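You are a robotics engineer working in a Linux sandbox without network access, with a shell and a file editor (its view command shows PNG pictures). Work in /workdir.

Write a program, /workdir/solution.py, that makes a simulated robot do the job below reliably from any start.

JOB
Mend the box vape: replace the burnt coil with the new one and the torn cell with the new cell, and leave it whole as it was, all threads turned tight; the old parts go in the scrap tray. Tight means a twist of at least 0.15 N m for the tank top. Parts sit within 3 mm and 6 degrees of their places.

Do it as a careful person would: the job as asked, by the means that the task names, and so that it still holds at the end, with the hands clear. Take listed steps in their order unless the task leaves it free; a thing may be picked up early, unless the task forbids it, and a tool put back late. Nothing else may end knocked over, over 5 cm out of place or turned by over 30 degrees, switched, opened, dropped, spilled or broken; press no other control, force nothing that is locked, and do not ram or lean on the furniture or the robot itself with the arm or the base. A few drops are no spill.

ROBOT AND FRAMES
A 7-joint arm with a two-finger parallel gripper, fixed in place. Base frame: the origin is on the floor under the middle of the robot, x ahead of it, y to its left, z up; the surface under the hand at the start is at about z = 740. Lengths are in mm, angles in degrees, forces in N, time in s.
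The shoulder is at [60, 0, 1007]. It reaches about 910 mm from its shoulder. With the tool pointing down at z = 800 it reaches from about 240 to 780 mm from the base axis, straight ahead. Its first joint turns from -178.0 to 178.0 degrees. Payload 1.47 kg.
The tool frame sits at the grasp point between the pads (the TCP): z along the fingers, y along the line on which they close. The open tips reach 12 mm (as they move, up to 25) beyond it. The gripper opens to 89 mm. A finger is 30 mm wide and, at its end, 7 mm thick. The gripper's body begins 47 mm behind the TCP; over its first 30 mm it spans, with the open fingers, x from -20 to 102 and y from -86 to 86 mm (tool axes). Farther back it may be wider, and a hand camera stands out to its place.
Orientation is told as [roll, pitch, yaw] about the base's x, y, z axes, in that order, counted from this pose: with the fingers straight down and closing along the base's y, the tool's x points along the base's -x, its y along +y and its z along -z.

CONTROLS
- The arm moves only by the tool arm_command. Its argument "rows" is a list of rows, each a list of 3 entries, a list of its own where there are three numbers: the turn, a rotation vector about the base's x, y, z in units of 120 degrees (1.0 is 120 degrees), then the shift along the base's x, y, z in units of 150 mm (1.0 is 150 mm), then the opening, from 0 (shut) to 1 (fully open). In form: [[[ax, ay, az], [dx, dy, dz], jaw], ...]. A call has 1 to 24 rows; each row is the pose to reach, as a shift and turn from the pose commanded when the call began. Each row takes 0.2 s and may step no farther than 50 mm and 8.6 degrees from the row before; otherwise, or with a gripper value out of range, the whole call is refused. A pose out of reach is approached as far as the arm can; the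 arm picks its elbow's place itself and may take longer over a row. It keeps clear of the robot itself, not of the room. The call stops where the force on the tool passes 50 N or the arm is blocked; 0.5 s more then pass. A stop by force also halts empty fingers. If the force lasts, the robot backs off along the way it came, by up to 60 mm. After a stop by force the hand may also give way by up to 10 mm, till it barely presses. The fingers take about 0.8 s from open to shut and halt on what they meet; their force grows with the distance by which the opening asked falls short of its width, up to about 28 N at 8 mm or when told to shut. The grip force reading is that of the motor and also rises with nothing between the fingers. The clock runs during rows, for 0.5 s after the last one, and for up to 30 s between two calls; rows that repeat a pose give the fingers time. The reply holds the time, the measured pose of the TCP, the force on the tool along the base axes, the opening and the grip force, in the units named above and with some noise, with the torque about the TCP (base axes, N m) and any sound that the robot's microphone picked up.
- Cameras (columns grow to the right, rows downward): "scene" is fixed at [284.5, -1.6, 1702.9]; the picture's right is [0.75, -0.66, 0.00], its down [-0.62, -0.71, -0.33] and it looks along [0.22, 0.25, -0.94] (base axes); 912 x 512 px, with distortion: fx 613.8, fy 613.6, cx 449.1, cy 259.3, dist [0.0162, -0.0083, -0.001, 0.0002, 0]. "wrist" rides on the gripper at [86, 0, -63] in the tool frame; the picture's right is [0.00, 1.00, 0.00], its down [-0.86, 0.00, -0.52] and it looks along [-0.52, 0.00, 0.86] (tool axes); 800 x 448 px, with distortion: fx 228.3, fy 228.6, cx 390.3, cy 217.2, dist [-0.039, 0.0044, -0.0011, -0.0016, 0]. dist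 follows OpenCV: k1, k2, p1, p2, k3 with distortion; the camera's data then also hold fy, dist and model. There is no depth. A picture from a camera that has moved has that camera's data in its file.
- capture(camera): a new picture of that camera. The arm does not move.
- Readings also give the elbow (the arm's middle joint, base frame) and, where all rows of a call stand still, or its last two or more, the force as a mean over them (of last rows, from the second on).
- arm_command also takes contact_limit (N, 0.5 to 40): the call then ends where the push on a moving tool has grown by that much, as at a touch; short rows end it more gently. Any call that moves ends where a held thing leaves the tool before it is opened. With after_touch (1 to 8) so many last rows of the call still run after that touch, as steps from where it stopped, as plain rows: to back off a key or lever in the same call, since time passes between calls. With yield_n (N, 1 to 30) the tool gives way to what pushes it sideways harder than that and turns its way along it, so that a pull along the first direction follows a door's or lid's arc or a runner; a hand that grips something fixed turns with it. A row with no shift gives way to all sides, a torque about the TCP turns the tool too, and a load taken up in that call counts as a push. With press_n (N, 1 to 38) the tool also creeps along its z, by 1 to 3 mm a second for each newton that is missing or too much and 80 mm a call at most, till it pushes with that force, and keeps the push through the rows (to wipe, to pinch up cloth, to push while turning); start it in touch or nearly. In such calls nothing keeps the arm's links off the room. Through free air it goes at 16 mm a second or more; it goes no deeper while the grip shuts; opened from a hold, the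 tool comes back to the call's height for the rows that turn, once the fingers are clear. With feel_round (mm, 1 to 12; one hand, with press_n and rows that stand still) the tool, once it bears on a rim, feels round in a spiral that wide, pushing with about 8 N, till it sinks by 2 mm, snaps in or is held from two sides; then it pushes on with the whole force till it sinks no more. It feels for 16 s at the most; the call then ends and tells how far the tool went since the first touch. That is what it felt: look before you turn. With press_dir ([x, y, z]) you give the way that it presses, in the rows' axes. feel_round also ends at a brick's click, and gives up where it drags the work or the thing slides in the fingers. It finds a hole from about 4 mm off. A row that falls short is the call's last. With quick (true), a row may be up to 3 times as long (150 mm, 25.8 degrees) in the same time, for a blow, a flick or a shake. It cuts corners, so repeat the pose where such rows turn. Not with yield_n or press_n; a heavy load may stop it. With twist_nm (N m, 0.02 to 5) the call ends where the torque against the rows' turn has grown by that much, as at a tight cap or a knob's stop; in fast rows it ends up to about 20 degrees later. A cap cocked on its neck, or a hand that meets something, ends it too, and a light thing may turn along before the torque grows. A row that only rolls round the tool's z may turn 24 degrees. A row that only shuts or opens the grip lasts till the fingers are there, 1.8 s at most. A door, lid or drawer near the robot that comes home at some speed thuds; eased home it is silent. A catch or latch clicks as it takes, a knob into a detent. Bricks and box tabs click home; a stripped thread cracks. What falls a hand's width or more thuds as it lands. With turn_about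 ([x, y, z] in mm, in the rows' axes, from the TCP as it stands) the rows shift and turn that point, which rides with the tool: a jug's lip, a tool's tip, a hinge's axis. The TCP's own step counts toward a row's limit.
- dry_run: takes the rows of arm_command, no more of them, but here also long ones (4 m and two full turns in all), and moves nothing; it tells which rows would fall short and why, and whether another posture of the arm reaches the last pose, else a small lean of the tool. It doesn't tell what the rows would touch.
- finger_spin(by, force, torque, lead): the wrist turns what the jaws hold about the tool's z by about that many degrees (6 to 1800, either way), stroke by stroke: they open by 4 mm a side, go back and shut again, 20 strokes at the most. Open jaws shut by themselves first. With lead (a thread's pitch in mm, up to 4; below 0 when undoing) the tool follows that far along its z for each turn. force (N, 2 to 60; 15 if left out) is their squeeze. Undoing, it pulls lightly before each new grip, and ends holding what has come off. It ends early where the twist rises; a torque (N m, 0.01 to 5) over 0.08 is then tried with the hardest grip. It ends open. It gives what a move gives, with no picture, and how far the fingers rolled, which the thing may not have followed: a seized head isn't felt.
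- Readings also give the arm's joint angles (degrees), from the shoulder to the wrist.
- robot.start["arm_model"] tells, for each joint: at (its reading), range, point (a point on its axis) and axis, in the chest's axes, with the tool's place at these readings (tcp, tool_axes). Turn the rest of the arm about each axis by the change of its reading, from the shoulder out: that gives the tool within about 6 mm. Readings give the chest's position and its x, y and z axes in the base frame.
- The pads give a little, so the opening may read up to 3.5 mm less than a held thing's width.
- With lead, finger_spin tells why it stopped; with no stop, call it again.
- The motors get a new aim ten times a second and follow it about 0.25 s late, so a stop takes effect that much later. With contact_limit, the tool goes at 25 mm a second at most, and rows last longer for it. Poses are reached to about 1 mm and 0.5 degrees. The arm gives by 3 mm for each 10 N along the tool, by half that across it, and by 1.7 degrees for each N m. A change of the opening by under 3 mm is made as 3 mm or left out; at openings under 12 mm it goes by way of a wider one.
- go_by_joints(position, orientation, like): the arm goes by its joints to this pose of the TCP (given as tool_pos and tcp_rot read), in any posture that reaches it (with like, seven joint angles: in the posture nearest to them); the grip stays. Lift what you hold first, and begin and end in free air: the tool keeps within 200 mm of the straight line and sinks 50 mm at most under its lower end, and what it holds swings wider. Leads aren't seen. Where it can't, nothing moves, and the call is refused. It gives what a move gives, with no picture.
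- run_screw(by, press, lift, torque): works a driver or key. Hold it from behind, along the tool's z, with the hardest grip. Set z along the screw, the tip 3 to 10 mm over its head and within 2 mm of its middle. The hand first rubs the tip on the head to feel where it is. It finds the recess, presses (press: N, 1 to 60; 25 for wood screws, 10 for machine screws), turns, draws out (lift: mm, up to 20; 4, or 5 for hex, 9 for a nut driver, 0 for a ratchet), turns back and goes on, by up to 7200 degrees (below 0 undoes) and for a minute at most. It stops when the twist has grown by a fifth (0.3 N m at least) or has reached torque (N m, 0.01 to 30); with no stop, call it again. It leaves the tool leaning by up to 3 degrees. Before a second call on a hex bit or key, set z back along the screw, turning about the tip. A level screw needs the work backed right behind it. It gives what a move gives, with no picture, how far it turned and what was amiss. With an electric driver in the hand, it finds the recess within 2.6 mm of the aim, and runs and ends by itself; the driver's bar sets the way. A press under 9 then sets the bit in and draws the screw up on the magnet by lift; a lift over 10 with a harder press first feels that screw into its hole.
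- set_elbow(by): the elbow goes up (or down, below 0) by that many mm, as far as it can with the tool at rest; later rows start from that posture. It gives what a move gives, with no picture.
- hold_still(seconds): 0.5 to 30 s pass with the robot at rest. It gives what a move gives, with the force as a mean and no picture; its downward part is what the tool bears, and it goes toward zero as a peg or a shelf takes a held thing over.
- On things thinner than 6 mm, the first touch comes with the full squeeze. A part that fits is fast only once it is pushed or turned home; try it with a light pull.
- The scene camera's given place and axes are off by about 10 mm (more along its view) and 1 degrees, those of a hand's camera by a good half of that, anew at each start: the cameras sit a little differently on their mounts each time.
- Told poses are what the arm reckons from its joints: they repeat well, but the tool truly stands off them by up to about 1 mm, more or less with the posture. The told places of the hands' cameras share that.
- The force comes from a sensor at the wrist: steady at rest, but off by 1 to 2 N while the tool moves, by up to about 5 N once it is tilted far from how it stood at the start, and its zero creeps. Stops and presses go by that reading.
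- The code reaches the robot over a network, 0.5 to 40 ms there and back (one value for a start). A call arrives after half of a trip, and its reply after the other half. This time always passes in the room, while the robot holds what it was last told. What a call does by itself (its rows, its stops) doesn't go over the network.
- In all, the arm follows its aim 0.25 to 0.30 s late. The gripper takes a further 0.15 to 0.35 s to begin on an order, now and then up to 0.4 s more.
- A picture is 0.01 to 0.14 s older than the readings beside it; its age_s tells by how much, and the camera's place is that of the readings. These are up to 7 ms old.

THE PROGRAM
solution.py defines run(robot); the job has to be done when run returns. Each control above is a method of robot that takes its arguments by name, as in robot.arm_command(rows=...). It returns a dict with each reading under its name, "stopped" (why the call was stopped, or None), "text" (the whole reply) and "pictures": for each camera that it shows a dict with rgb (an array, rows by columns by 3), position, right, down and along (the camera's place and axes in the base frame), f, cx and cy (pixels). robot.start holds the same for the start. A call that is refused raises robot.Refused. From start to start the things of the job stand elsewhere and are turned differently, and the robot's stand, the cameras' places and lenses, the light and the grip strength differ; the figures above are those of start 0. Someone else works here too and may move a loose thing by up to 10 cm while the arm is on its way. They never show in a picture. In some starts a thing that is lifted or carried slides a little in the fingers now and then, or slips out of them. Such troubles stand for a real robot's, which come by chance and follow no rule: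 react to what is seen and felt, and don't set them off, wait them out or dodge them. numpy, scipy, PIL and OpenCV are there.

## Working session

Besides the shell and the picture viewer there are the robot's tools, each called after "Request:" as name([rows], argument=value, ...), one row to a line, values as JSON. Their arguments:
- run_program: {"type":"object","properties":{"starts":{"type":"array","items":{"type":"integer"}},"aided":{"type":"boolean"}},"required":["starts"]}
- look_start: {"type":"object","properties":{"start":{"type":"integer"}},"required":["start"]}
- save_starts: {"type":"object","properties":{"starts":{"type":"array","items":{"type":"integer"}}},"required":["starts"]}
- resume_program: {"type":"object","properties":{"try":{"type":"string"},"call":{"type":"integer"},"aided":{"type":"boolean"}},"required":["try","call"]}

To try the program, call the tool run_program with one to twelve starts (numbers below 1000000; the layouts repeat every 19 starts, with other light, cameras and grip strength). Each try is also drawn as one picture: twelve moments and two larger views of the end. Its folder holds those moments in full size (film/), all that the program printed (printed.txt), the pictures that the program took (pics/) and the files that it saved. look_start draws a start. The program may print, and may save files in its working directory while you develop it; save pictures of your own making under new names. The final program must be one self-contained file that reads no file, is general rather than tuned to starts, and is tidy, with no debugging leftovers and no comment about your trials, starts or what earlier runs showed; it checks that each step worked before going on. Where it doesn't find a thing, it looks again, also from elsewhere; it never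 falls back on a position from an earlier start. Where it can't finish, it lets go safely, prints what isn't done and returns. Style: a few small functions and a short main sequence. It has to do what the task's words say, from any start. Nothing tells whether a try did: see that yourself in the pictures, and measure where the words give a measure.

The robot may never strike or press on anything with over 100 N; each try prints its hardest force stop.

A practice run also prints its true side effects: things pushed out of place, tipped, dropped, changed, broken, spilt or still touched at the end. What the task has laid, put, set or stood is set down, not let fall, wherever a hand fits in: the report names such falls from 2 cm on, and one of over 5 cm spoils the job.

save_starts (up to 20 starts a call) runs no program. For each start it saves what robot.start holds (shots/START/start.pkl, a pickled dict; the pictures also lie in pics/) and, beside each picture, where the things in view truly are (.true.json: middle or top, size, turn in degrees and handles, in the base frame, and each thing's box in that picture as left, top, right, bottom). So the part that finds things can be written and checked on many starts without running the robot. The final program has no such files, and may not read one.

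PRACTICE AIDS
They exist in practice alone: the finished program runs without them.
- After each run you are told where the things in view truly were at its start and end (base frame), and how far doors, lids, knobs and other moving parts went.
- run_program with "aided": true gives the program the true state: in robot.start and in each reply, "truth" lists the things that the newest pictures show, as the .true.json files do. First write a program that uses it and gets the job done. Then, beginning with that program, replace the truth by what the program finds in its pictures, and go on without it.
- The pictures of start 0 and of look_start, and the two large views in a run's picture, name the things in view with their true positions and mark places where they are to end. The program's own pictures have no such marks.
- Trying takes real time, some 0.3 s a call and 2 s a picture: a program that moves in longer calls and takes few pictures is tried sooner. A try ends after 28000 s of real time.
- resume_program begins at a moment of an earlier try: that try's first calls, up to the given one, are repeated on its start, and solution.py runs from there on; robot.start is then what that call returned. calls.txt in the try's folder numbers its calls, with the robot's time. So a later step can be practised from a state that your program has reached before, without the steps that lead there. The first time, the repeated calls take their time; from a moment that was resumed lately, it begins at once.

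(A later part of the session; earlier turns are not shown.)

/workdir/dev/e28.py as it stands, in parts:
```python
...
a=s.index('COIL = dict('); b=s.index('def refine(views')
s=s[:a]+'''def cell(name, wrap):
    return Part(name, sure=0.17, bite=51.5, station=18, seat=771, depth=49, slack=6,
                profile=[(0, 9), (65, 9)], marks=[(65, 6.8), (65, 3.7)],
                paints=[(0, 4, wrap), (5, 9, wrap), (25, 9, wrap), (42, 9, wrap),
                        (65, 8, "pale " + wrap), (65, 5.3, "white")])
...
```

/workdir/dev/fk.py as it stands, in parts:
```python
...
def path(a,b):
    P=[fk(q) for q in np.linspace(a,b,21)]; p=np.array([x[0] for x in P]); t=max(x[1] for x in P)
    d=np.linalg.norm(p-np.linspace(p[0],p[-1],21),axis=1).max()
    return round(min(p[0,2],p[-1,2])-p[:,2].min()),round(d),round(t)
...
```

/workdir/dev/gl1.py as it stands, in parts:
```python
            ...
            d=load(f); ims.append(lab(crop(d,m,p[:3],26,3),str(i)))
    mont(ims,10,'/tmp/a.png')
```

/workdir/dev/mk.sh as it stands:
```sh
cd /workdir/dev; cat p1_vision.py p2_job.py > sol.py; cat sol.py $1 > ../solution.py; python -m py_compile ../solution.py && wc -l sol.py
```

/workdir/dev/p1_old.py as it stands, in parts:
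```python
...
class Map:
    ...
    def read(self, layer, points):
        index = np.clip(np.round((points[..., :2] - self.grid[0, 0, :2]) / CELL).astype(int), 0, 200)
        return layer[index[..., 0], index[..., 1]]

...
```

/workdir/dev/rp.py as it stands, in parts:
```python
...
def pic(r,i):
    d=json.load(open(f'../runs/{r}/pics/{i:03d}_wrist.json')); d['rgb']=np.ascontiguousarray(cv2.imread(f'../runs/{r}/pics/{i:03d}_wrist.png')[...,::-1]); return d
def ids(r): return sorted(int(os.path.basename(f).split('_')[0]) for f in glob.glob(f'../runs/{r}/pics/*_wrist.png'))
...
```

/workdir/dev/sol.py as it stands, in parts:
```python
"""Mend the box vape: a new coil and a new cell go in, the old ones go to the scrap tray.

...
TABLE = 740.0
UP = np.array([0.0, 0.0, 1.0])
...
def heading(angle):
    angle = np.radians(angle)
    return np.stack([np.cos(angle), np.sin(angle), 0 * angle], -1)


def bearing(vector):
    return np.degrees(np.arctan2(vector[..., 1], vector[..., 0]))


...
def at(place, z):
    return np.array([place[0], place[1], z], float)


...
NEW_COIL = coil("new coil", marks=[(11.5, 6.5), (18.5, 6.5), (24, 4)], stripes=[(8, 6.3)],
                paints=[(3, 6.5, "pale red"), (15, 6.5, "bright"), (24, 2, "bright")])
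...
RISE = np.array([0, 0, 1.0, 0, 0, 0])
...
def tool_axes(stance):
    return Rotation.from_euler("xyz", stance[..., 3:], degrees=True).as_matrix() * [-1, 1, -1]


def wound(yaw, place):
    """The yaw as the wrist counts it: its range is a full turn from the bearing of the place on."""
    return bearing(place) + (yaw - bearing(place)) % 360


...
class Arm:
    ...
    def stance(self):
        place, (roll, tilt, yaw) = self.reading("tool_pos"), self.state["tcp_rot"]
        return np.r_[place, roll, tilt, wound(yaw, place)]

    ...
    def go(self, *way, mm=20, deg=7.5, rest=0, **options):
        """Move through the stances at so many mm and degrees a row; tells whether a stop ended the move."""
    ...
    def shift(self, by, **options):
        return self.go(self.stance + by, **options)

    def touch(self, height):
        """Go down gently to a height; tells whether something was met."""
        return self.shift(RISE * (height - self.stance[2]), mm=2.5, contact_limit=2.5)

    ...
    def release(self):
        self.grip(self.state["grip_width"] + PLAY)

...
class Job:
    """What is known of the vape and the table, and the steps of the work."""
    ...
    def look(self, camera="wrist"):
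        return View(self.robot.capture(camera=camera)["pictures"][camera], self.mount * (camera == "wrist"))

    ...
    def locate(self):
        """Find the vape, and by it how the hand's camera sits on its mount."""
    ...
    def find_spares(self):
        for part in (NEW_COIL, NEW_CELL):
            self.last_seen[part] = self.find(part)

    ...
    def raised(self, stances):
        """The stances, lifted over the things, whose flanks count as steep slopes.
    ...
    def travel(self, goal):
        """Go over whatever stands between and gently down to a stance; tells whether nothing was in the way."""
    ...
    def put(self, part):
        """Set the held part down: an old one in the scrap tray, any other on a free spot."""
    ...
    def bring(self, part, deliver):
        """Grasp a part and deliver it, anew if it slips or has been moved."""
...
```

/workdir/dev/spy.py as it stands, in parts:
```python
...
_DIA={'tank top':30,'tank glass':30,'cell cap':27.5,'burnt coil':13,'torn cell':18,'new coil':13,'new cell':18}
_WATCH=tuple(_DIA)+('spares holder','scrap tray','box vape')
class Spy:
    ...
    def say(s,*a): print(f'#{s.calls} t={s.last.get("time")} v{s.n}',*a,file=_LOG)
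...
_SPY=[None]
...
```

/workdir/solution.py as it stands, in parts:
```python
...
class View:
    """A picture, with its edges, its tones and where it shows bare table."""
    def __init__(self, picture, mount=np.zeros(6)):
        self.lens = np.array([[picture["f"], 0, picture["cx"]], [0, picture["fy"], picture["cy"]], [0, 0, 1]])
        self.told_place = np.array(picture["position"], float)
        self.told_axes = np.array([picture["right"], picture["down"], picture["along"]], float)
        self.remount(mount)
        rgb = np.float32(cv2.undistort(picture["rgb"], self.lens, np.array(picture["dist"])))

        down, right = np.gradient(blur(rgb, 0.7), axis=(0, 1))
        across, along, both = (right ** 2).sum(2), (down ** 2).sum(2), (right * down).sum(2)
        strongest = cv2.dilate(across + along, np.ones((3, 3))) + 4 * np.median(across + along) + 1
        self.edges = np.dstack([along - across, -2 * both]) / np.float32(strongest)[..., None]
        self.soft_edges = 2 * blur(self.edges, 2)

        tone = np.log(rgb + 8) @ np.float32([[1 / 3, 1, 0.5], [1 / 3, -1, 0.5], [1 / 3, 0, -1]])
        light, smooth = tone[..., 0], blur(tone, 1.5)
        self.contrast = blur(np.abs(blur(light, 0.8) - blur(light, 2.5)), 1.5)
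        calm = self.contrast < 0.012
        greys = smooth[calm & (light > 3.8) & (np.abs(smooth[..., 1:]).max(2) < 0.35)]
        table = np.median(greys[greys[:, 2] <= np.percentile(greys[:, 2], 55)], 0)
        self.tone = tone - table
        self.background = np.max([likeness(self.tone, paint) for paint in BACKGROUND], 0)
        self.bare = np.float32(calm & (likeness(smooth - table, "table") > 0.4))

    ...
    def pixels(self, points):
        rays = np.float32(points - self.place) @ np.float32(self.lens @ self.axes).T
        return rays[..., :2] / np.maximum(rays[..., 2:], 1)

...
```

```bash
cd /workdir/dev; cp sol.py ../solution.py; grep -v "look_round\|LAST\|touch.*False" ../runs/057_start91/log.txt | sed 's/  */ /g; s/new coil//' | cut -c1-150 | head -50
```

```text
#3 t=297.4 v0 heard: thud
#12 t=309.4 v5 >> bring (  seat)
#22 t=324.1 v10 search (()  [280]) = ([605.1 292.9 750.5 29. 0. ] 0.03) err [ 74.1 150.9 3.5] tilt 90
#22 t=324.1 v10 search (()  [2234]) = ([530.6 142.5 746.5 152.9 0. ] 0.21) err [-0.4 0.5 -0.5] tilt 90
#32 t=341.7 v15 search (()  [79]) = ([529.9 141.5 746.5 146. 0. ] 0.36) err [-1.1 -0.5 -0.5] tilt 90
#33 t=347.5 v15 grasp_for (  [529.9 141.5 746.5 146. 0. ]) = [519.9 148.3 769.7 0. -19. 326. ] 
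#38 t=362.3 v16 refine (()  [529.9 141.5 746.5 146. 0. ]) = ([529.5 142.6 746.5 147.1 0. ] 0.21) err [-1.5 0.6 -0.5] tilt 90
#38 t=362.3 v16 refine (()  [529.9 141.5 746.5 326. 0. ]) = ([525.1 145.2 746.5 327.3 0. ] 0.12) err [-5.9 3.2 -0.5] tilt 90
#39 t=364.4 v16 touch ( 769.72) = True [520.7 148. 781.4] +11.7
#40 t=365.3 v16 pick ( ) = False 
#42 t=368.7 v16 >> swing_to ( [487.4 111.4 0. ] 320.00)
#55 t=389.3 v21 search (()  [74]) = ([529.9 141.5 746.5 147.1 0. ] 0.36) err [-1.1 -0.5 -0.5] tilt 90
#55 t=389.3 v21 >> bring ( tank glass put)
#65 t=404.0 v26 search (() tank glass [76]) = ([520.7 102.8 755. 0. 90. ] 0.49) err [-0.3 -0.2 0. ] tilt 0
#66 t=407.8 v26 grasp_for ( tank glass [520.7 102.8 755. 0. 90. ]) = [520.7 102.8 774. 0. 0. 241.2] 
#69 t=415.2 v27 refine (() tank glass [520.7 102.8 755. 0. 90. ]) = ([520.8 103.4 755. 0. 90. ] 0.14) err [-0.2 0.4 0. ] tilt 0
#71 t=420.1 v27 seize ( tank glass [520.7 102.8 755. 0. 90. ]) = True w 30.0 [-0. -0. 19.2]
#71 t=420.1 v27 pick ( tank glass) = True 
#71 t=420.1 v27 >> put ( tank glass)
#71 t=420.1 v27 spot_for ( load False) = [455.9 138.8 774.2 0. -0.3 236.9] 
#74 t=426.4 v27 touch ( 744.20) = True [456.3 138.8 774.3] +30.1
#76 t=429.5 v27 pick ( ) = False 
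#88 t=448.1 v32 search (()  [74]) = ([530. 141.4 746.5 147.5 0. ] 0.35) err [-1. -0.6 -0.5] tilt 90
#89 t=453.9 v32 grasp_for (  [530. 141.4 746.5 147.5 0. ]) = [525.2 133.8 766.2 0. 0. 57.5] 
#93 t=461.6 v33 refine (()  [530. 141.4 746.5 147.5 0. ]) = ([531.1 141.4 746.5 135. 0. ] 0.21) err [ 0.1 -0.6 -0.5] tilt 90
#93 t=461.6 v33 refine (()  [530. 141.4 746.5 327.5 0. ]) = ([531.7 140.4 746.5 319.5 0. ] 0.08) err [ 0.7 -1.6 -0.5] tilt 90
#95 t=465.7 v33 seize (  [530. 141.4 746.5 147.5 0. ]) = True w 23.9 [-8.8 -0. 20.2]
#95 t=465.7 v33 pick ( ) = True 
#95 t=465.7 v33 >> seat ( )
#95 t=465.7 v33 >> put ( )
#95 t=465.7 v33 spot_for ( load False) = [511.4 70. 766.7 0. 0. 148.4] 
#96 t=468.7 v33 MOVED  [531.0, 142.0, 747.0] -> [531.0, 142.0, 786.0] tilt 90 yaw -123.0 -123.0 w 23.9 tcp [525.1 133.4 806.5]
#97 t=472.1 v33 MOVED  [531.0, 142.0, 786.0] -> [504.0, 76.0, 765.0] tilt 90 yaw -123.0 -32.0 w 23.9 tcp [511.2 70.1 786.4]
#98 t=474.5 v33 MOVED  [504.0, 76.0, 765.0] -> [504.0, 75.0, 747.0] tilt 90 yaw -32.0 -32.0 w 23.9 tcp [511.3 69.5 768. ]
#98 t=474.5 v33 touch ( 736.71) = True [511.3 69.5 768. ] +31.3
#112 t=496.4 v38 search (()  [65]) = ([506.1 73.1 746.5 234.6 0. ] 0.34) err [-0.9 0.1 -0.5] tilt 90
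#113 t=502.5 v38 grasp_for (  [506.1 73.1 746.5 234.6 0. ]) = [499. 63.2 769.7 0. -19. 54.6] 
#118 t=517.5 v39 refine (()  [506.1 73.1 746.5 234.6 0. ]) = ([505.8 72.5 746.5 236.1 0. ] 0.39) err [-1.2 -0.5 -0.5] tilt 90
#118 t=517.5 v39 refine (()  [506.1 73.1 746.5 414.6 0. ]) = ([506.2 73.1 746.5 419.4 0. ] 0.14) err [-0.8 0.1 -0.5] tilt 90
#120 t=521.6 v39 held off  [-5. -0.7 27.2]
#120 t=521.6 v39 seize (  [506.1 73.1 746.5 234.6 0. ]) = True w 12.8 [-4. -0. 26.3]
#120 t=521.6 v39 pick ( ) = True 
#120 t=521.6 v39 >> seat ( )
#120 t=521.6 v39 >> put ( )
#120 t=521.6 v39 spot_for ( load False) = [460.5 -10.1 768.8 0. 71. 241.3] 
#124 t=534.4 v39 touch ( 738.79) = True [460.3 -9.4 764.6] +25.8
#138 t=556.9 v44 search (()  [46]) = ([472.4 10.8 752. 0. 90. ] 0.30) err [-0.6 -0.2 0. ] tilt 0
#139 t=560.7 v44 grasp_for (  [472.4 10.8 752. 0. 90. ]) = [472.4 10.8 775.5 0. 0. 41.3] 
#142 t=566.8 v45 refine (()  [472.4 10.8 752. 0. 90. ]) = ([471.9 10.9 752. 0. 90. ] 0.53) err [-1.1 -0.1 0. ] tilt 0
#144 t=571.1 v45 seize (  [472.4 10.8 752. 0. 90. ]) = True w 12.8 [ 0.5 -0. 23.6]
```

```bash
cd /workdir/dev; cat > foc.py <<'E'

def run(robot):
    job=Job(robot); job.locate(); job.find_spares(); spy=_SPY[0]; rs=np.random.default_rng(int(_time.time()*1000)%2**31); res=[]
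    def dropper(part):
        h=spy.T['spares holder']; yaw=h['yaw']; side=rs.choice([-1,1],p=[.8,.2]); out=side*heading(yaw+90)
        edge=at(h['centre'],TABLE)+heading(yaw)*rs.uniform(-45,45)+out*20
        st=np.r_[edge+out*rs.uniform(6,13)*part.height/24+UP*60,0,0,wound(bearing(-out)+rs.uniform(-30,30),edge)]
        st[5]=np.clip(st[5],bearing(st)+40,bearing(st)+320)
        job.travel(job.raised(st[None])[0])
        # lean the part toward the plate and let it fall over
        ax=np.cross(UP,-out); R=Rotation.from_rotvec(ax*36,degrees=True)*Rotation.from_euler('xyz',st[3:],degrees=True); e=R.as_euler('xyz',degrees=True)
        st[3:5]=e[:2]; st[5]+=(e[2]-st[5]+180)%360-180
        foot=tool_axes(st)@(job.arm.load.middle-job.arm.load.axis*part.height/2); st[:2]-=foot[:2]; st[2]=job.arm.stance[2]+30
        with suppress(OutOfReach): job.arm.go(st)
        with suppress(OutOfReach): job.arm.touch(760)
        job.arm.release()
        with suppress(OutOfReach): job.arm.shift(RISE*70,mm=10)
        with suppress(OutOfReach): job.arm.go(job.arm.stance*[1,1,1,0,0,1]+RISE*40)
        job.last_seen[part]=np.r_[edge+UP*12,0,90]; job.look(); return True
    def stand(part):
        load=job.arm.load; ok=load.axis[2]<-0.998 and abs(load.middle[0])<4
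        job.put(part); return ok
    for k in range(3):
        part=NEW_COIL; job.bring(part,dropper); t=spy.T[part.name]; t0=spy.last['time']; spy.say('CASE',t['centre'],t['tilt'])
        try: job.bring(part,stand); job.look(); end=spy.T[part.name]['tilt']
        except Trouble as e: end=str(e)
        print('case',t['centre'],t['tilt'],'->',end,round(spy.last['time']-t0),'s; blocked',len(job.blocked))
        if end!=0: break
E
cat sol.py foc.py spy.py > ../solution.py
```

```text
(no output)
```

Request:
run_program(starts=[91,0,4,5,6,17], aided=true)

```text
start 91: the program ran to its end; ended at 684 s after 362 calls; force stops 0; side effects: none; picture: runs/058_start91/film.png
truly, at the start (base frame, mm): new coil middle [514.0, 381.0, 752.0], turned -148.0 degrees; tank glass middle [620.0, 193.0, 845.0], turned -90.0 degrees; new cell middle [597.0, 434.0, 772.0], turned -14.0 degrees; tank top middle [620.0, 193.0, 853.0], turned -90.0 degrees; drip tip middle [620.0, 193.0, 878.0], turned -90.0 degrees; cell cap middle [620.0, 157.0, 831.0], turned -90.0 degrees; scrap top [610.0, -15.0, 744.0], turned -90.0 degrees
truly, at the end (base frame, mm): new coil middle [522.0, 250.0, 752.0], turned 21.0 degrees; tank glass middle [620.0, 193.0, 845.0], turned -90.0 degrees; tank top middle [620.0, 193.0, 853.0], turned -90.0 degrees; drip tip middle [620.0, 193.0, 878.0], turned -90.0 degrees; cell cap middle [620.0, 157.0, 831.0], turned -90.0 degrees; scrap top [610.0, -15.0, 744.0], turned -90.0 degrees; box vape middle [620.0, 175.0, 790.0], turned -90.0 degrees; spares holder middle [587.0, 339.0, 753.0], turned -91.0 degrees; scrap tray middle [610.0, -15.0, 750.0], turned -90.0 degrees; vape leaflet middle [832.0, 148.0, 873.0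], turned -79.0 degrees
case [615.0, 343.0, 750.0] 70 -> 0 200 s; blocked 0
case [505.0, 215.0, 747.0] 90 -> 0 190 s; blocked 0
case [556.0, 366.0, 752.0] 0 -> 0 40 s; blocked 0

start 0: the program ran to its end; ended at 742 s after 377 calls; force stops 0; side effects: none; picture: runs/058_start0/film.png
truly, at the start (base frame, mm): new coil middle [487.0, 297.0, 752.0], turned 45.0 degrees; tank glass middle [570.0, 193.0, 845.0], turned -90.0 degrees; new cell middle [602.0, 354.0, 772.0], turned 128.0 degrees; tank top middle [570.0, 193.0, 853.0], turned -90.0 degrees; drip tip middle [570.0, 193.0, 878.0], turned -90.0 degrees; cell cap middle [570.0, 157.0, 831.0], turned -90.0 degrees; scrap top [560.0, -15.0, 744.0], turned -90.0 degrees; box vape middle [570.0, 175.0, 790.0], turned -90.0 degrees; spares holder middle [540.0, 345.0, 753.0], turned -90.0 degrees
truly, at the end (base frame, mm): new coil middle [464.0, 231.0, 752.0], turned -98.0 degrees; tank glass middle [570.0, 193.0, 845.0], turned -90.0 degrees; new cell middle [602.0, 354.0, 772.0], turned 128.0 degrees; tank top middle [570.0, 193.0, 853.0], turned -90.0 degrees; drip tip middle [570.0, 193.0, 878.0], turned -90.0 degrees; cell cap middle [570.0, 157.0, 831.0], turned -90.0 degrees; scrap top [560.0, -15.0, 744.0], turned -90.0 degrees; box vape middle [570.0, 175.0, 790.0], turned -90.0 degrees; spares holder middle [543.0, 341.0, 753.0], turned -89.0 degrees; scrap tray middle [560.0, -15.0, 750.0], turned -90.0 degrees; vape leaflet middle [805.0, 236.0, 873.0], turned -92.0 degrees; thumb nut middle [490.0, -190.0, 747.0], turned -90.0 degrees; thumb nut middle [550.0, -190.0, 747.0], turned -90.0 degrees; thumb nut middle [610.0, -190.0, 747.0], turned -90.0 degrees
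case [492.0, 333.0, 747.0] 90 -> 0 142 s; blocked 0
case [505.0, 348.0, 747.0] 90 -> 0 146 s; blocked 0
case [515.0, 336.0, 750.0] 70 -> 0 195 s; blocked 0

start 4: the program ran to its end; ended at 674 s after 332 calls; force stops 0; side effects: none; picture: runs/058_start4/film.png
truly, at the start (base frame, mm): new coil middle [519.0, 346.0, 752.0], turned 59.0 degrees; tank glass middle [620.0, 143.0, 845.0], turned -90.0 degrees; new cell middle [507.0, 274.0, 772.0], turned -113.0 degrees; tank top middle [620.0, 143.0, 853.0], turned -90.0 degrees; drip tip middle [620.0, 143.0, 878.0], turned -90.0 degrees; cell cap middle [620.0, 107.0, 831.0], turned -90.0 degrees; scrap top [610.0, -65.0, 744.0], turned -90.0 degrees; box vape middle [620.0, 125.0, 790.0], turned -90.0 degrees; scrap tray middle [610.0, -65.0, 750.0], turned -90.0 degrees; thumb nut middle [540.0, -240.0, 747.0], turned -90.0 degrees
truly, at the end (base frame, mm): new coil middle [525.0, 170.0, 752.0], turned 36.0 degrees; new cell middle [507.0, 274.0, 772.0], turned -113.0 degrees; cell cap middle [620.0, 107.0, 831.0], turned -90.0 degrees; scrap top [610.0, -65.0, 744.0], turned -90.0 degrees; box vape middle [620.0, 125.0, 790.0], turned -90.0 degrees; spares holder middle [599.0, 297.0, 753.0], turned -88.0 degrees; scrap tray middle [610.0, -65.0, 750.0], turned -90.0 degrees; vape leaflet middle [832.0, 61.0, 873.0], turned -107.0 degrees; thumb nut middle [540.0, -240.0, 747.0], turned -90.0 degrees; thumb nut middle [600.0, -240.0, 747.0], turned -90.0 degrees; thumb nut middle [660.0, -240.0, 747.0], turned -90.0 degrees
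case [559.0, 249.0, 749.0] 76 -> 0 153 s; blocked 0
case [563.0, 246.0, 747.0] 90 -> 0 143 s; blocked 0
case [569.0, 304.0, 750.0] 72 -> 0 114 s; blocked 0

start 5: the program ran to its end; ended at 590 s after 303 calls; force stops 0; side effects: none; picture: runs/058_start5/film.png
truly, at the start (base frame, mm): new coil middle [467.0, 354.0, 752.0], turned -69.0 degrees; tank glass middle [620.0, 193.0, 845.0], turned -90.0 degrees; new cell middle [701.0, 294.0, 772.0], turned 166.0 degrees; tank top middle [620.0, 193.0, 853.0], turned -90.0 degrees; drip tip middle [620.0, 193.0, 878.0], turned -90.0 degrees; cell cap middle [620.0, 157.0, 831.0], turned -90.0 degrees; scrap top [610.0, -15.0, 744.0], turned -90.0 degrees; box vape middle [620.0, 175.0, 790.0], turned -90.0 degrees; spares holder middle [590.0, 345.0, 753.0], turned -90.0 degrees
truly, at the end (base frame, mm): new coil middle [519.0, 189.0, 752.0], turned -59.0 degrees; tank glass middle [620.0, 193.0, 845.0], turned -90.0 degrees; new cell middle [701.0, 294.0, 772.0], turned 166.0 degrees; tank top middle [620.0, 193.0, 853.0], turned -90.0 degrees; drip tip middle [620.0, 193.0, 878.0], turned -90.0 degrees; cell cap middle [620.0, 157.0, 831.0], turned -90.0 degrees; scrap top [610.0, -15.0, 744.0], turned -90.0 degrees; box vape middle [620.0, 175.0, 790.0], turned -90.0 degrees; spares holder middle [594.0, 356.0, 753.0], turned -89.0 degrees; scrap tray middle [610.0, -15.0, 750.0], turned -90.0 degrees; vape leaflet middle [876.0, 182.0, 873.0], turned -88.0 degrees; thumb nut middle [540.0, -190.0, 747.0], turned -90.0 degrees; thumb nut middle [600.0, -190.0, 747.0], turned -90.0 degrees; thumb nut middle [660.0, -190.0, 747.0], turned -90.0 degrees; thumb nut middle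 [720.0, -190.0, 747.0], turned -90.0 degrees
case [551.0, 390.0, 747.0] 90 -> 0 100 s; blocked 0
case [562.0, 361.0, 752.0] 0 -> 0 46 s; blocked 0
case [583.0, 303.0, 751.0] 91 -> 0 154 s; blocked 0

start 6: the program ran to its end; ended at 1042 s after 531 calls; force stops 0; side effects: none; picture: runs/058_start6/film.png
truly, at the start (base frame, mm): new coil middle [455.0, 169.0, 752.0], turned -2.0 degrees; tank glass middle [570.0, 93.0, 845.0], turned -90.0 degrees; new cell middle [523.0, -12.0, 772.0], turned 88.0 degrees; tank top middle [570.0, 93.0, 853.0], turned -90.0 degrees; drip tip middle [570.0, 93.0, 878.0], turned -90.0 degrees; cell cap middle [570.0, 57.0, 831.0], turned -90.0 degrees; scrap top [560.0, -115.0, 744.0], turned -90.0 degrees; spares holder middle [540.0, 245.0, 753.0], turned -90.0 degrees; box vape middle [570.0, 75.0, 790.0], turned -90.0 degrees
truly, at the end (base frame, mm): new coil middle [485.0, 134.0, 752.0], turned -174.0 degrees; tank glass middle [570.0, 93.0, 845.0], turned -90.0 degrees; new cell middle [523.0, -12.0, 772.0], turned 88.0 degrees; tank top middle [570.0, 93.0, 853.0], turned -90.0 degrees; drip tip middle [570.0, 93.0, 878.0], turned -90.0 degrees; cell cap middle [570.0, 57.0, 831.0], turned -90.0 degrees; scrap top [560.0, -115.0, 744.0], turned -90.0 degrees; box vape middle [570.0, 75.0, 790.0], turned -90.0 degrees; spares holder middle [550.0, 245.0, 753.0], turned -89.0 degrees; vape leaflet middle [753.0, 155.0, 873.0], turned -84.0 degrees; scrap tray middle [560.0, -115.0, 750.0], turned -90.0 degrees; thumb nut middle [490.0, -290.0, 747.0], turned -90.0 degrees; thumb nut middle [550.0, -290.0, 747.0], turned -90.0 degrees; thumb nut middle [610.0, -290.0, 747.0], turned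 -90.0 degrees
case [517.0, 277.0, 750.0] 69 -> 0 234 s; blocked 0
case [413.0, 180.0, 747.0] 90 -> 0 119 s; blocked 0
case [522.0, 240.0, 750.0] 69 -> 0 427 s; blocked 1

start 17: the program ran to its end; ended at 581 s after 304 calls; force stops 0; side effects: none; picture: runs/058_start17/film.png
truly, at the start (base frame, mm): new coil middle [325.0, 446.0, 752.0], turned 32.0 degrees; tank glass middle [479.0, 469.0, 845.0], turned -45.0 degrees; new cell middle [284.0, 513.0, 772.0], turned 48.0 degrees; tank top middle [479.0, 469.0, 853.0], turned -45.0 degrees; drip tip middle [479.0, 469.0, 878.0], turned -45.0 degrees; cell cap middle [504.0, 443.0, 831.0], turned -45.0 degrees; scrap top [619.0, 315.0, 744.0], turned -45.0 degrees; spares holder middle [350.0, 555.0, 753.0], turned -45.0 degrees
truly, at the end (base frame, mm): new coil middle [436.0, 363.0, 752.0], turned -173.0 degrees; tank glass middle [479.0, 469.0, 845.0], turned -45.0 degrees; new cell middle [387.0, 427.0, 772.0], turned 35.0 degrees; tank top middle [479.0, 469.0, 853.0], turned -45.0 degrees; drip tip middle [479.0, 469.0, 878.0], turned -45.0 degrees; cell cap middle [504.0, 443.0, 831.0], turned -45.0 degrees; scrap top [619.0, 315.0, 744.0], turned -45.0 degrees; box vape middle [491.0, 456.0, 790.0], turned -45.0 degrees; scrap tray middle [619.0, 315.0, 750.0], turned -45.0 degrees; spares holder middle [356.0, 563.0, 753.0], turned -45.0 degrees; vape leaflet middle [663.0, 627.0, 873.0], turned -65.0 degrees; thumb nut middle [693.0, 142.0, 747.0], turned -45.0 degrees; thumb nut middle [735.0, 184.0, 747.0], turned -45.0 degrees; thumb nut middle [778.0, 226.0, 747.0], turned -45.0 degrees; thumb nut middle [820.0, 269.0, 747.0], turned -45.0 degrees; bearing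 bar middle [774.0, 124.0, 747.0], turned -45.0 degrees
case [289.0, 552.0, 747.0] 90 -> 0 158 s; blocked 0
case [321.0, 534.0, 752.0] 0 -> 0 122 s; blocked 0
case [342.0, 523.0, 752.0] 0 -> 0 44 s; blocked 0
```

```bash
cd /workdir/dev; cp sol.py ../solution.py
```

```text
(no output)
```

```bash
cd /workdir/dev; sh mk.sh; grep -c Spy ../solution.py; awk 'length>120{print FILENAME": "FNR}' ../solution.py; cp sol.py cand_059.py; python - <<'E'
import ast,re
s=open('../solution.py').read(); t=ast.parse(s)
names={n.name for n in ast.walk(t) if isinstance(n,(ast.FunctionDef,ast.ClassDef))}|{n.id for n in ast.walk(t) if isinstance(n,ast.Name) and isinstance(n.ctx,ast.Store)}|{a.asname or a.name for n in ast.walk(t) if isinstance(n,(ast.Import,ast.ImportFrom)) for a in n.names}
print('used once:',[n for n in names if len(re.findall(r'\b'+n+r'\b',s))<2]); print(re.findall(r'truth|open\(|pickle|trial',s))
E
```

```text
1162 sol.py
0
used once: []
[]
```

Request:
run_program(starts=[103,104,105,106,107,108,109,110,111,112,113,114])

```text
start 103: the program ran to its end; ended at 820 s after 473 calls; force stops 0; side effects: none; picture: runs/059_start103/film.png
truly, at the start (base frame, mm): new coil middle [384.0, 596.0, 752.0], turned -77.0 degrees; tank glass middle [479.0, 469.0, 845.0], turned -45.0 degrees; new cell middle [482.0, 371.0, 772.0], turned 48.0 degrees; tank top middle [479.0, 469.0, 853.0], turned -45.0 degrees; drip tip middle [479.0, 469.0, 878.0], turned -45.0 degrees; cell cap middle [504.0, 443.0, 831.0], turned -45.0 degrees; scrap top [619.0, 315.0, 744.0], turned -45.0 degrees
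truly, at the end (base frame, mm): tank glass middle [478.0, 469.0, 845.0], turned -55.0 degrees; tank top middle [478.0, 469.0, 853.0], turned 173.0 degrees; drip tip middle [478.0, 469.0, 878.0], turned 173.0 degrees; cell cap middle [504.0, 444.0, 831.0], turned -157.0 degrees; burnt coil middle [603.0, 323.0, 756.0], turned -51.0 degrees; torn cell middle [572.0, 322.0, 776.0], turned -50.0 degrees; scrap top [619.0, 315.0, 744.0], turned -45.0 degrees; scrap tray middle [619.0, 315.0, 750.0], turned -45.0 degrees; box vape middle [491.0, 456.0, 790.0], turned -44.0 degrees; thumb nut middle [735.0, 184.0, 747.0], turned -45.0 degrees; thumb nut middle [693.0, 142.0, 747.0], turned -45.0 degrees; thumb nut middle [778.0, 226.0, 747.0], turned -45.0 degrees; thumb nut middle [820.0, 269.0, 747.0], turned -45.0 degrees; spares holder middle [350.0, 555.0, 753.0], turned -45.0 degrees; bearing bar middle [774.0, 124.0, 747.0], turned -45.0 degrees; vape leaflet middle [621.0, 677.0, 873.0], turned -61.0 degrees
The vape is mended and the old parts are in the scrap tray.

start 104: the program ran to its end; ended at 1104 s after 599 calls; force stops 0; side effects: none; picture: runs/059_start104/film.png
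truly, at the start (base frame, mm): new coil middle [433.0, 336.0, 746.0], turned -100.0 degrees; tank glass middle [620.0, 293.0, 845.0], turned -90.0 degrees; new cell middle [643.0, 353.0, 772.0], turned 132.0 degrees; tank top middle [620.0, 293.0, 853.0], turned -90.0 degrees; drip tip middle [620.0, 293.0, 878.0], turned -90.0 degrees; cell cap middle [620.0, 257.0, 831.0], turned -90.0 degrees; scrap top [610.0, 85.0, 744.0], turned -90.0 degrees
truly, at the end (base frame, mm): tank glass middle [620.0, 293.0, 845.0], turned 120.0 degrees; tank top middle [620.0, 293.0, 853.0], turned 107.0 degrees; drip tip middle [620.0, 293.0, 878.0], turned 107.0 degrees; cell cap middle [620.0, 257.0, 831.0], turned -14.0 degrees; burnt coil middle [603.0, 104.0, 756.0], turned -90.0 degrees; torn cell middle [634.0, 119.0, 776.0], turned -27.0 degrees; scrap top [611.0, 85.0, 744.0], turned -90.0 degrees; scrap tray middle [611.0, 85.0, 750.0], turned -90.0 degrees; box vape middle [620.0, 275.0, 790.0], turned -90.0 degrees; vape leaflet middle [847.0, 236.0, 873.0], turned -83.0 degrees; thumb nut middle [600.0, -90.0, 747.0], turned -90.0 degrees; thumb nut middle [660.0, -90.0, 747.0], turned -90.0 degrees; spares holder middle [471.0, 325.0, 753.0], turned -100.0 degrees; thumb nut middle [540.0, -90.0, 747.0], turned -90.0 degrees; thumb nut middle [720.0, -90.0, 747.0], turned -90.0 degrees; bearing bar middle [585.0, -160.0, 747.0], turned -90.0 degrees
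The vape is mended and the old parts are in the scrap tray.

start 105: the program ran to its end; ended at 857 s after 488 calls; force stops 0; side effects: none; picture: runs/059_start105/film.png
truly, at the start (base frame, mm): new coil middle [657.0, 270.0, 752.0], turned -120.0 degrees; tank glass middle [670.0, 193.0, 845.0], turned -90.0 degrees; new cell middle [562.0, 289.0, 777.0], turned -103.0 degrees; tank top middle [670.0, 193.0, 853.0], turned -90.0 degrees; drip tip middle [670.0, 193.0, 878.0], turned -90.0 degrees; cell cap middle [670.0, 157.0, 831.0], turned -90.0 degrees; scrap top [660.0, -15.0, 744.0], turned -90.0 degrees; spares holder middle [578.0, 291.0, 753.0], turned -63.0 degrees
truly, at the end (base frame, mm): tank glass middle [670.0, 192.0, 845.0], turned 90.0 degrees; tank top middle [670.0, 192.0, 853.0], turned 139.0 degrees; drip tip middle [670.0, 192.0, 878.0], turned 139.0 degrees; cell cap middle [670.0, 156.0, 831.0], turned -90.0 degrees; burnt coil middle [647.0, 28.0, 756.0], turned 103.0 degrees; torn cell middle [678.0, 28.0, 776.0], turned -107.0 degrees; scrap top [661.0, -15.0, 744.0], turned -90.0 degrees; scrap tray middle [661.0, -15.0, 750.0], turned -90.0 degrees; box vape middle [670.0, 174.0, 790.0], turned -90.0 degrees; vape leaflet middle [923.0, 109.0, 873.0], turned -108.0 degrees; thumb nut middle [650.0, -190.0, 747.0], turned -90.0 degrees; thumb nut middle [710.0, -190.0, 747.0], turned -90.0 degrees; thumb nut middle [590.0, -190.0, 747.0], turned -90.0 degrees; spares holder middle [578.0, 291.0, 753.0], turned -63.0 degrees; thumb nut middle [770.0, -190.0, 747.0], turned -90.0 degrees; bearing bar middle [635.0, -260.0, 747.0], turned -90.0 degrees
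The vape is mended and the old parts are in the scrap tray.

start 106: the program ran to its end; ended at 803 s after 462 calls; force stops 0; side effects: none; picture: runs/059_start106/film.png
truly, at the start (base frame, mm): new coil middle [496.0, 170.0, 752.0], turned -166.0 degrees; tank glass middle [620.0, 343.0, 845.0], turned -90.0 degrees; new cell middle [565.0, 388.0, 772.0], turned 0.0 degrees; tank top middle [620.0, 343.0, 853.0], turned -90.0 degrees; drip tip middle [620.0, 343.0, 878.0], turned -90.0 degrees; cell cap middle [620.0, 307.0, 831.0], turned -90.0 degrees; scrap top [610.0, 135.0, 744.0], turned -90.0 degrees; box vape middle [620.0, 325.0, 790.0], turned -90.0 degrees; scrap tray middle [610.0, 135.0, 750.0], turned -90.0 degrees; spares holder middle [590.0, 495.0, 753.0], turned -90.0 degrees; thumb nut middle [540.0, -40.0, 747.0], turned -90.0 degrees
truly, at the end (base frame, mm): tank glass middle [620.0, 343.0, 845.0], turned 41.0 degrees; tank top middle [620.0, 343.0, 853.0], turned 115.0 degrees; drip tip middle [620.0, 343.0, 878.0], turned 115.0 degrees; cell cap middle [620.0, 307.0, 831.0], turned -90.0 degrees; burnt coil middle [606.0, 146.0, 756.0], turned -66.0 degrees; torn cell middle [621.0, 179.0, 776.0], turned -77.0 degrees; scrap top [611.0, 135.0, 744.0], turned -90.0 degrees; scrap tray middle [611.0, 135.0, 750.0], turned -90.0 degrees; box vape middle [620.0, 325.0, 790.0], turned -90.0 degrees; thumb nut middle [600.0, -40.0, 747.0], turned -90.0 degrees; vape leaflet middle [875.0, 287.0, 873.0], turned -106.0 degrees; thumb nut middle [660.0, -40.0, 747.0], turned -90.0 degrees; thumb nut middle [540.0, -40.0, 747.0], turned -90.0 degrees; thumb nut middle [720.0, -40.0, 747.0], turned -90.0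 degrees; spares holder middle [590.0, 495.0, 753.0], turned -90.0 degrees; bearing bar middle [585.0, -110.0, 747.0], turned -90.0 degrees
The vape is mended and the old parts are in the scrap tray.

start 107: the program ran to its end; ended at 800 s after 455 calls; force stops 0; side effects: none; picture: runs/059_start107/film.png
truly, at the start (base frame, mm): new coil middle [648.0, 353.0, 752.0], turned -109.0 degrees; tank glass middle [570.0, 93.0, 845.0], turned -90.0 degrees; new cell middle [426.0, 110.0, 772.0], turned -131.0 degrees; tank top middle [570.0, 93.0, 853.0], turned -90.0 degrees; drip tip middle [570.0, 93.0, 878.0], turned -90.0 degrees; cell cap middle [570.0, 57.0, 831.0], turned -90.0 degrees; scrap top [560.0, -115.0, 744.0], turned -90.0 degrees; thumb nut middle [490.0, -290.0, 747.0], turned -90.0 degrees; scrap tray middle [560.0, -115.0, 750.0], turned -90.0 degrees; thumb nut middle [550.0, -290.0, 747.0], turned -90.0 degrees; thumb nut middle [610.0, -290.0, 747.0], turned -90.0 degrees; bearing bar middle [535.0, -360.0, 747.0], turned -90.0 degrees; box vape middle [570.0, 75.0, 790.0], turned -90.0 degrees
truly, at the end (base frame, mm): tank glass middle [570.0, 93.0, 845.0], turned -99.0 degrees; tank top middle [570.0, 93.0, 853.0], turned 116.0 degrees; drip tip middle [570.0, 93.0, 878.0], turned 116.0 degrees; cell cap middle [570.0, 57.0, 831.0], turned -21.0 degrees; burnt coil middle [556.0, -99.0, 756.0], turned -89.0 degrees; torn cell middle [588.0, -82.0, 776.0], turned -91.0 degrees; scrap top [560.0, -115.0, 744.0], turned -90.0 degrees; scrap tray middle [560.0, -115.0, 750.0], turned -90.0 degrees; box vape middle [570.0, 75.0, 790.0], turned -89.0 degrees; vape leaflet middle [793.0, 21.0, 873.0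], turned -96.0 degrees; thumb nut middle [550.0, -290.0, 747.0], turned -90.0 degrees; thumb nut middle [610.0, -290.0, 747.0], turned -90.0 degrees; thumb nut middle [670.0, -290.0, 747.0], turned -90.0 degrees; bearing bar middle [535.0, -360.0, 747.0], turned -90.0 degrees; spares holder middle [540.0, 245.0, 753.0], turned -90.0 degrees; mill hopper middle [670.0, -395.0, 761.0], turned -90.0 degrees
The vape is mended and the old parts are in the scrap tray.

start 108: the program ran to its end; ended at 843 s after 487 calls; force stops 0; side effects: none; picture: runs/059_start108/film.png
truly, at the start (base frame, mm): new coil middle [508.0, 71.0, 752.0], turned 68.0 degrees; tank glass middle [570.0, 143.0, 845.0], turned -90.0 degrees; new cell middle [496.0, 450.0, 772.0], turned 110.0 degrees; tank top middle [570.0, 143.0, 853.0], turned -90.0 degrees; drip tip middle [570.0, 143.0, 878.0], turned -90.0 degrees; cell cap middle [570.0, 107.0, 831.0], turned -90.0 degrees; scrap top [560.0, -65.0, 744.0], turned -90.0 degrees; box vape middle [570.0, 125.0, 790.0], turned -90.0 degrees; scrap tray middle [560.0, -65.0, 750.0], turned -90.0 degrees; thumb nut middle [490.0, -240.0, 747.0], turned -90.0 degrees; thumb nut middle [550.0, -240.0, 747.0], turned -90.0 degrees; thumb nut middle [610.0, -240.0, 747.0], turned -90.0 degrees
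truly, at the end (base frame, mm): tank glass middle [570.0, 144.0, 845.0], turned 78.0 degrees; tank top middle [570.0, 144.0, 853.0], turned 119.0 degrees; drip tip middle [570.0, 144.0, 878.0], turned 119.0 degrees; cell cap middle [570.0, 108.0, 831.0], turned 0.0 degrees; burnt coil middle [563.0, -58.0, 756.0], turned -85.0 degrees; torn cell middle [561.0, -25.0, 776.0], turned -84.0 degrees; scrap top [560.0, -65.0, 744.0], turned -90.0 degrees; scrap tray middle [560.0, -65.0, 750.0], turned -90.0 degrees; box vape middle [570.0, 126.0, 790.0], turned -90.0 degrees; thumb nut middle [550.0, -240.0, 747.0], turned -90.0 degrees; vape leaflet middle [800.0, 137.0, 873.0], turned -76.0 degrees; thumb nut middle [490.0, -240.0, 747.0], turned -90.0 degrees; thumb nut middle [610.0, -240.0, 747.0], turned -90.0 degrees; thumb nut middle [670.0, -240.0, 747.0], turned -90.0 degrees; spares holder middle [540.0, 295.0, 753.0], turned -90.0 degrees; bearing bar middle [535.0, -310.0, 747.0], turned -90.0 degrees
The vape is mended and the old parts are in the scrap tray.

start 109: the program ran to its end; ended at 852 s after 478 calls; force stops 0; side effects: none; picture: runs/059_start109/film.png
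truly, at the start (base frame, mm): new coil middle [624.0, 296.0, 752.0], turned 31.0 degrees; tank glass middle [570.0, 243.0, 845.0], turned -90.0 degrees; new cell middle [489.0, 555.0, 772.0], turned -50.0 degrees; tank top middle [570.0, 243.0, 853.0], turned -90.0 degrees; drip tip middle [570.0, 243.0, 878.0], turned -90.0 degrees; cell cap middle [570.0, 207.0, 831.0], turned -90.0 degrees; scrap top [560.0, 35.0, 744.0], turned -90.0 degrees
truly, at the end (base frame, mm): tank glass middle [570.0, 243.0, 845.0], turned 15.0 degrees; tank top middle [570.0, 243.0, 853.0], turned 111.0 degrees; drip tip middle [570.0, 243.0, 878.0], turned 111.0 degrees; cell cap middle [570.0, 207.0, 831.0], turned 74.0 degrees; burnt coil middle [562.0, 45.0, 756.0], turned -95.0 degrees; torn cell middle [576.0, 78.0, 776.0], turned -91.0 degrees; scrap top [561.0, 35.0, 744.0], turned -90.0 degrees; scrap tray middle [561.0, 35.0, 750.0], turned -90.0 degrees; box vape middle [570.0, 225.0, 790.0], turned -90.0 degrees; vape leaflet middle [780.0, 184.0, 873.0], turned -95.0 degrees; thumb nut middle [550.0, -140.0, 747.0], turned -90.0 degrees; thumb nut middle [610.0, -140.0, 747.0], turned -90.0 degrees; thumb nut middle [670.0, -140.0, 747.0], turned -90.0 degrees; spares holder middle [540.0, 395.0, 753.0], turned -90.0 degrees; bearing bar middle [535.0, -210.0, 747.0], turned -90.0 degrees; mill hopper middle [670.0, -245.0, 761.0], turned -90.0 degrees
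The vape is mended and the old parts are in the scrap tray.

start 110: the program ran to its end; ended at 831 s after 471 calls; force stops 0; side effects: none; picture: runs/059_start110/film.png
truly, at the start (base frame, mm): new coil middle [514.0, 381.0, 752.0], turned -148.0 degrees; tank glass middle [620.0, 193.0, 845.0], turned -90.0 degrees; new cell middle [597.0, 434.0, 772.0], turned -14.0 degrees; tank top middle [620.0, 193.0, 853.0], turned -90.0 degrees; drip tip middle [620.0, 193.0, 878.0], turned -90.0 degrees; cell cap middle [620.0, 157.0, 831.0], turned -90.0 degrees; scrap top [610.0, -15.0, 744.0], turned -90.0 degrees
truly, at the end (base frame, mm): tank glass middle [621.0, 192.0, 845.0], turned -69.0 degrees; tank top middle [620.0, 193.0, 853.0], turned 115.0 degrees; drip tip middle [620.0, 193.0, 878.0], turned 115.0 degrees; cell cap middle [620.0, 157.0, 831.0], turned -92.0 degrees; burnt coil middle [604.0, -5.0, 756.0], turned -80.0 degrees; torn cell middle [635.0, 25.0, 776.0], turned -60.0 degrees; scrap top [610.0, -15.0, 744.0], turned -90.0 degrees; scrap tray middle [610.0, -15.0, 750.0], turned -90.0 degrees; box vape middle [620.0, 175.0, 790.0], turned -90.0 degrees; vape leaflet middle [832.0, 148.0, 873.0], turned -79.0 degrees; thumb nut middle [600.0, -190.0, 747.0], turned -90.0 degrees; thumb nut middle [660.0, -190.0, 747.0], turned -90.0 degrees; thumb nut middle [720.0, -190.0, 747.0], turned -90.0 degrees; spares holder middle [590.0, 345.0, 753.0], turned -90.0 degrees; bearing bar middle [585.0, -260.0, 747.0], turned -90.0 degrees; mill hopper middle [720.0, -295.0, 761.0], turned -90.0 degrees
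The vape is mended and the old parts are in the scrap tray.

start 111: the program ran to its end; ended at 922 s after 522 calls; force stops 0; side effects: none; picture: runs/059_start111/film.png
truly, at the start (base frame, mm): new coil middle [620.0, 344.0, 752.0], turned 152.0 degrees; tank glass middle [570.0, 293.0, 845.0], turned -90.0 degrees; new cell middle [417.0, 335.0, 749.0], turned -55.0 degrees; tank top middle [570.0, 293.0, 853.0], turned -90.0 degrees; drip tip middle [570.0, 293.0, 878.0], turned -90.0 degrees; cell cap middle [570.0, 257.0, 831.0], turned -90.0 degrees; scrap top [560.0, 85.0, 744.0], turned -90.0 degrees
truly, at the end (base frame, mm): tank glass middle [570.0, 293.0, 845.0], turned 70.0 degrees; tank top middle [570.0, 293.0, 853.0], turned 107.0 degrees; drip tip middle [570.0, 293.0, 878.0], turned 107.0 degrees; cell cap middle [570.0, 257.0, 831.0], turned -90.0 degrees; burnt coil middle [555.0, 94.0, 756.0], turned -90.0 degrees; torn cell middle [570.0, 125.0, 776.0], turned -63.0 degrees; scrap top [560.0, 85.0, 744.0], turned -90.0 degrees; scrap tray middle [560.0, 85.0, 750.0], turned -90.0 degrees; box vape middle [570.0, 275.0, 790.0], turned -90.0 degrees; vape leaflet middle [792.0, 230.0, 873.0], turned -102.0 degrees; thumb nut middle [550.0, -90.0, 747.0], turned -90.0 degrees; thumb nut middle [610.0, -90.0, 747.0], turned -90.0 degrees; thumb nut middle [490.0, -90.0, 747.0], turned -90.0 degrees; spares holder middle [480.0, 381.0, 753.0], turned -72.0 degrees; thumb nut middle [670.0, -90.0, 747.0], turned -90.0 degrees; bearing bar middle [535.0, -160.0, 747.0], turned -90.0 degrees
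The vape is mended and the old parts are in the scrap tray.

start 112: the program ran to its end; ended at 806 s after 461 calls; force stops 0; side effects: none; picture: runs/059_start112/film.png
truly, at the start (base frame, mm): new coil middle [325.0, 446.0, 752.0], turned 32.0 degrees; tank glass middle [479.0, 469.0, 845.0], turned -45.0 degrees; new cell middle [284.0, 513.0, 772.0], turned 48.0 degrees; tank top middle [479.0, 469.0, 853.0], turned -45.0 degrees; drip tip middle [479.0, 469.0, 878.0], turned -45.0 degrees; cell cap middle [504.0, 443.0, 831.0], turned -45.0 degrees; scrap top [619.0, 315.0, 744.0], turned -45.0 degrees
truly, at the end (base frame, mm): tank glass middle [479.0, 469.0, 845.0], turned -45.0 degrees; tank top middle [479.0, 469.0, 853.0], turned 177.0 degrees; drip tip middle [479.0, 469.0, 878.0], turned 177.0 degrees; cell cap middle [504.0, 443.0, 831.0], turned -46.0 degrees; burnt coil middle [602.0, 325.0, 756.0], turned -51.0 degrees; torn cell middle [571.0, 325.0, 776.0], turned 67.0 degrees; scrap top [619.0, 315.0, 744.0], turned -45.0 degrees; box vape middle [492.0, 456.0, 790.0], turned -45.0 degrees; scrap tray middle [619.0, 315.0, 750.0], turned -45.0 degrees; thumb nut middle [735.0, 184.0, 747.0], turned -45.0 degrees; thumb nut middle [693.0, 142.0, 747.0], turned -45.0 degrees; thumb nut middle [778.0, 226.0, 747.0], turned -45.0 degrees; vape leaflet middle [663.0, 627.0, 873.0], turned -65.0 degrees; thumb nut middle [820.0, 269.0, 747.0], turned -45.0 degrees; spares holder middle [350.0, 555.0, 753.0], turned -45.0 degrees; bearing bar middle [774.0, 124.0, 747.0], turned -45.0 degrees
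The vape is mended and the old parts are in the scrap tray.

start 113: the program ran to its end; ended at 804 s after 461 calls; force stops 0; side effects: none; picture: runs/059_start113/film.png
truly, at the start (base frame, mm): new coil middle [397.0, 248.0, 752.0], turned 50.0 degrees; tank glass middle [570.0, 93.0, 845.0], turned -90.0 degrees; new cell middle [501.0, 22.0, 772.0], turned 92.0 degrees; tank top middle [570.0, 93.0, 853.0], turned -90.0 degrees; drip tip middle [570.0, 93.0, 878.0], turned -90.0 degrees; cell cap middle [570.0, 57.0, 831.0], turned -90.0 degrees; scrap top [560.0, -115.0, 744.0], turned -90.0 degrees; box vape middle [570.0, 75.0, 790.0], turned -90.0 degrees; scrap tray middle [560.0, -115.0, 750.0], turned -90.0 degrees; spares holder middle [540.0, 245.0, 753.0], turned -90.0 degrees
truly, at the end (base frame, mm): tank glass middle [570.0, 93.0, 845.0], turned 90.0 degrees; tank top middle [570.0, 93.0, 853.0], turned 123.0 degrees; drip tip middle [570.0, 93.0, 878.0], turned 123.0 degrees; cell cap middle [570.0, 57.0, 831.0], turned -91.0 degrees; burnt coil middle [557.0, -100.0, 756.0], turned -91.0 degrees; torn cell middle [573.0, -132.0, 776.0], turned -52.0 degrees; scrap top [560.0, -115.0, 744.0], turned -90.0 degrees; scrap tray middle [560.0, -115.0, 750.0], turned -90.0 degrees; box vape middle [570.0, 75.0, 790.0], turned -90.0 degrees; thumb nut middle [550.0, -290.0, 747.0], turned -90.0 degrees; thumb nut middle [610.0, -290.0, 747.0], turned -90.0 degrees; thumb nut middle [490.0, -290.0, 747.0], turned -90.0 degrees; vape leaflet middle [796.0, 14.0, 873.0], turned -78.0 degrees; thumb nut middle [670.0, -290.0, 747.0], turned -90.0 degrees; bearing bar middle [535.0, -360.0, 747.0], turned -90.0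 degrees; mill hopper middle [670.0, -395.0, 761.0], turned -90.0 degrees
The vape is mended and the old parts are in the scrap tray.

start 114: the program ran to its end; ended at 780 s after 455 calls; force stops 0; side effects: none; picture: runs/059_start114/film.png
truly, at the start (base frame, mm): new coil middle [487.0, 297.0, 752.0], turned 45.0 degrees; tank glass middle [570.0, 193.0, 845.0], turned -90.0 degrees; new cell middle [602.0, 354.0, 772.0], turned 128.0 degrees; tank top middle [570.0, 193.0, 853.0], turned -90.0 degrees; drip tip middle [570.0, 193.0, 878.0], turned -90.0 degrees; cell cap middle [570.0, 157.0, 831.0], turned -90.0 degrees; scrap top [560.0, -15.0, 744.0], turned -90.0 degrees; box vape middle [570.0, 175.0, 790.0], turned -90.0 degrees; spares holder middle [540.0, 345.0, 753.0], turned -90.0 degrees; scrap tray middle [560.0, -15.0, 750.0], turned -90.0 degrees
truly, at the end (base frame, mm): tank glass middle [570.0, 193.0, 845.0], turned 61.0 degrees; tank top middle [570.0, 193.0, 853.0], turned 113.0 degrees; drip tip middle [570.0, 193.0, 878.0], turned 113.0 degrees; cell cap middle [570.0, 157.0, 831.0], turned -20.0 degrees; burnt coil middle [568.0, 3.0, 756.0], turned -100.0 degrees; torn cell middle [552.0, -46.0, 776.0], turned -83.0 degrees; scrap top [560.0, -15.0, 744.0], turned -90.0 degrees; scrap tray middle [560.0, -15.0, 750.0], turned -90.0 degrees; thumb nut middle [550.0, -190.0, 747.0], turned -90.0 degrees; thumb nut middle [490.0, -190.0, 747.0], turned -90.0 degrees; box vape middle [570.0, 175.0, 790.0], turned -90.0 degrees; thumb nut middle [610.0, -190.0, 747.0], turned -90.0 degrees; thumb nut middle [670.0, -190.0, 747.0], turned -90.0 degrees; bearing bar middle [535.0, -260.0, 747.0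], turned -90.0 degrees; bearing bar middle [535.0, -315.0, 747.0], turned -90.0 degrees; mill hopper middle [670.0, -295.0, 761.0], turned -90.0 degrees
The vape is mended and the old parts are in the scrap tray.
```

```bash
cd /workdir/dev; cmp ../solution.py ../runs/059_start114/solution.py && echo "same text"; cp ../solution.py ok_059.py; cat > /tmp/q4.py <<'E'
import sys; sys.path.insert(0,'/workdir/dev')
from rp import *
T={103:(491,456),104:(620,275),105:(670,174),106:(620,325),107:(570,75),108:(570,126),109:(570,225),110:(620,175),111:(570,275),112:(492,456),113:(570,75),114:(570,175)}
ims=[]
for s,c in T.items():
    r=f'059_start{s}'; I=ids(r); c=np.array([*c,840.]); best=None
    low=sum(json.load(open(f'../runs/{r}/pics/{i:03d}_wrist.json'))['position'][2]<960 for i in I); print(s,'close looks before a pick:',low)
    for i in I[-10:]:
        p=pic(r,i); v=View(p); u=v.pixels(c)
        if not(50<u[0]<750 and 50<u[1]<400): continue
        im=cv2.getRectSubPix(cv2.undistort(p['rgb'],v.lens,np.array(p['dist'])),(180,180),(float(u[0]),float(u[1])))
        k=(im[45:135,45:135].mean(2)>70).mean()
        if best is None or k>best[0]: best=(k,im)
    im=cv2.resize(best[1],(210,210)); cv2.putText(im,str(s),(2,14),0,0.5,(255,0,0),1); ims.append(im)
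cv2.imwrite('/tmp/a.png',np.vstack([np.hstack(ims[:6]),np.hstack(ims[6:])])[...,::-1])
E
python /tmp/q4.py
```

```text
same text
103 close looks before a pick: 6
104 close looks before a pick: 14
105 close looks before a pick: 5
106 close looks before a pick: 5
107 close looks before a pick: 5
108 close looks before a pick: 6
109 close looks before a pick: 6
110 close looks before a pick: 6
111 close looks before a pick: 8
112 close looks before a pick: 5
113 close looks before a pick: 5
114 close looks before a pick: 5
```

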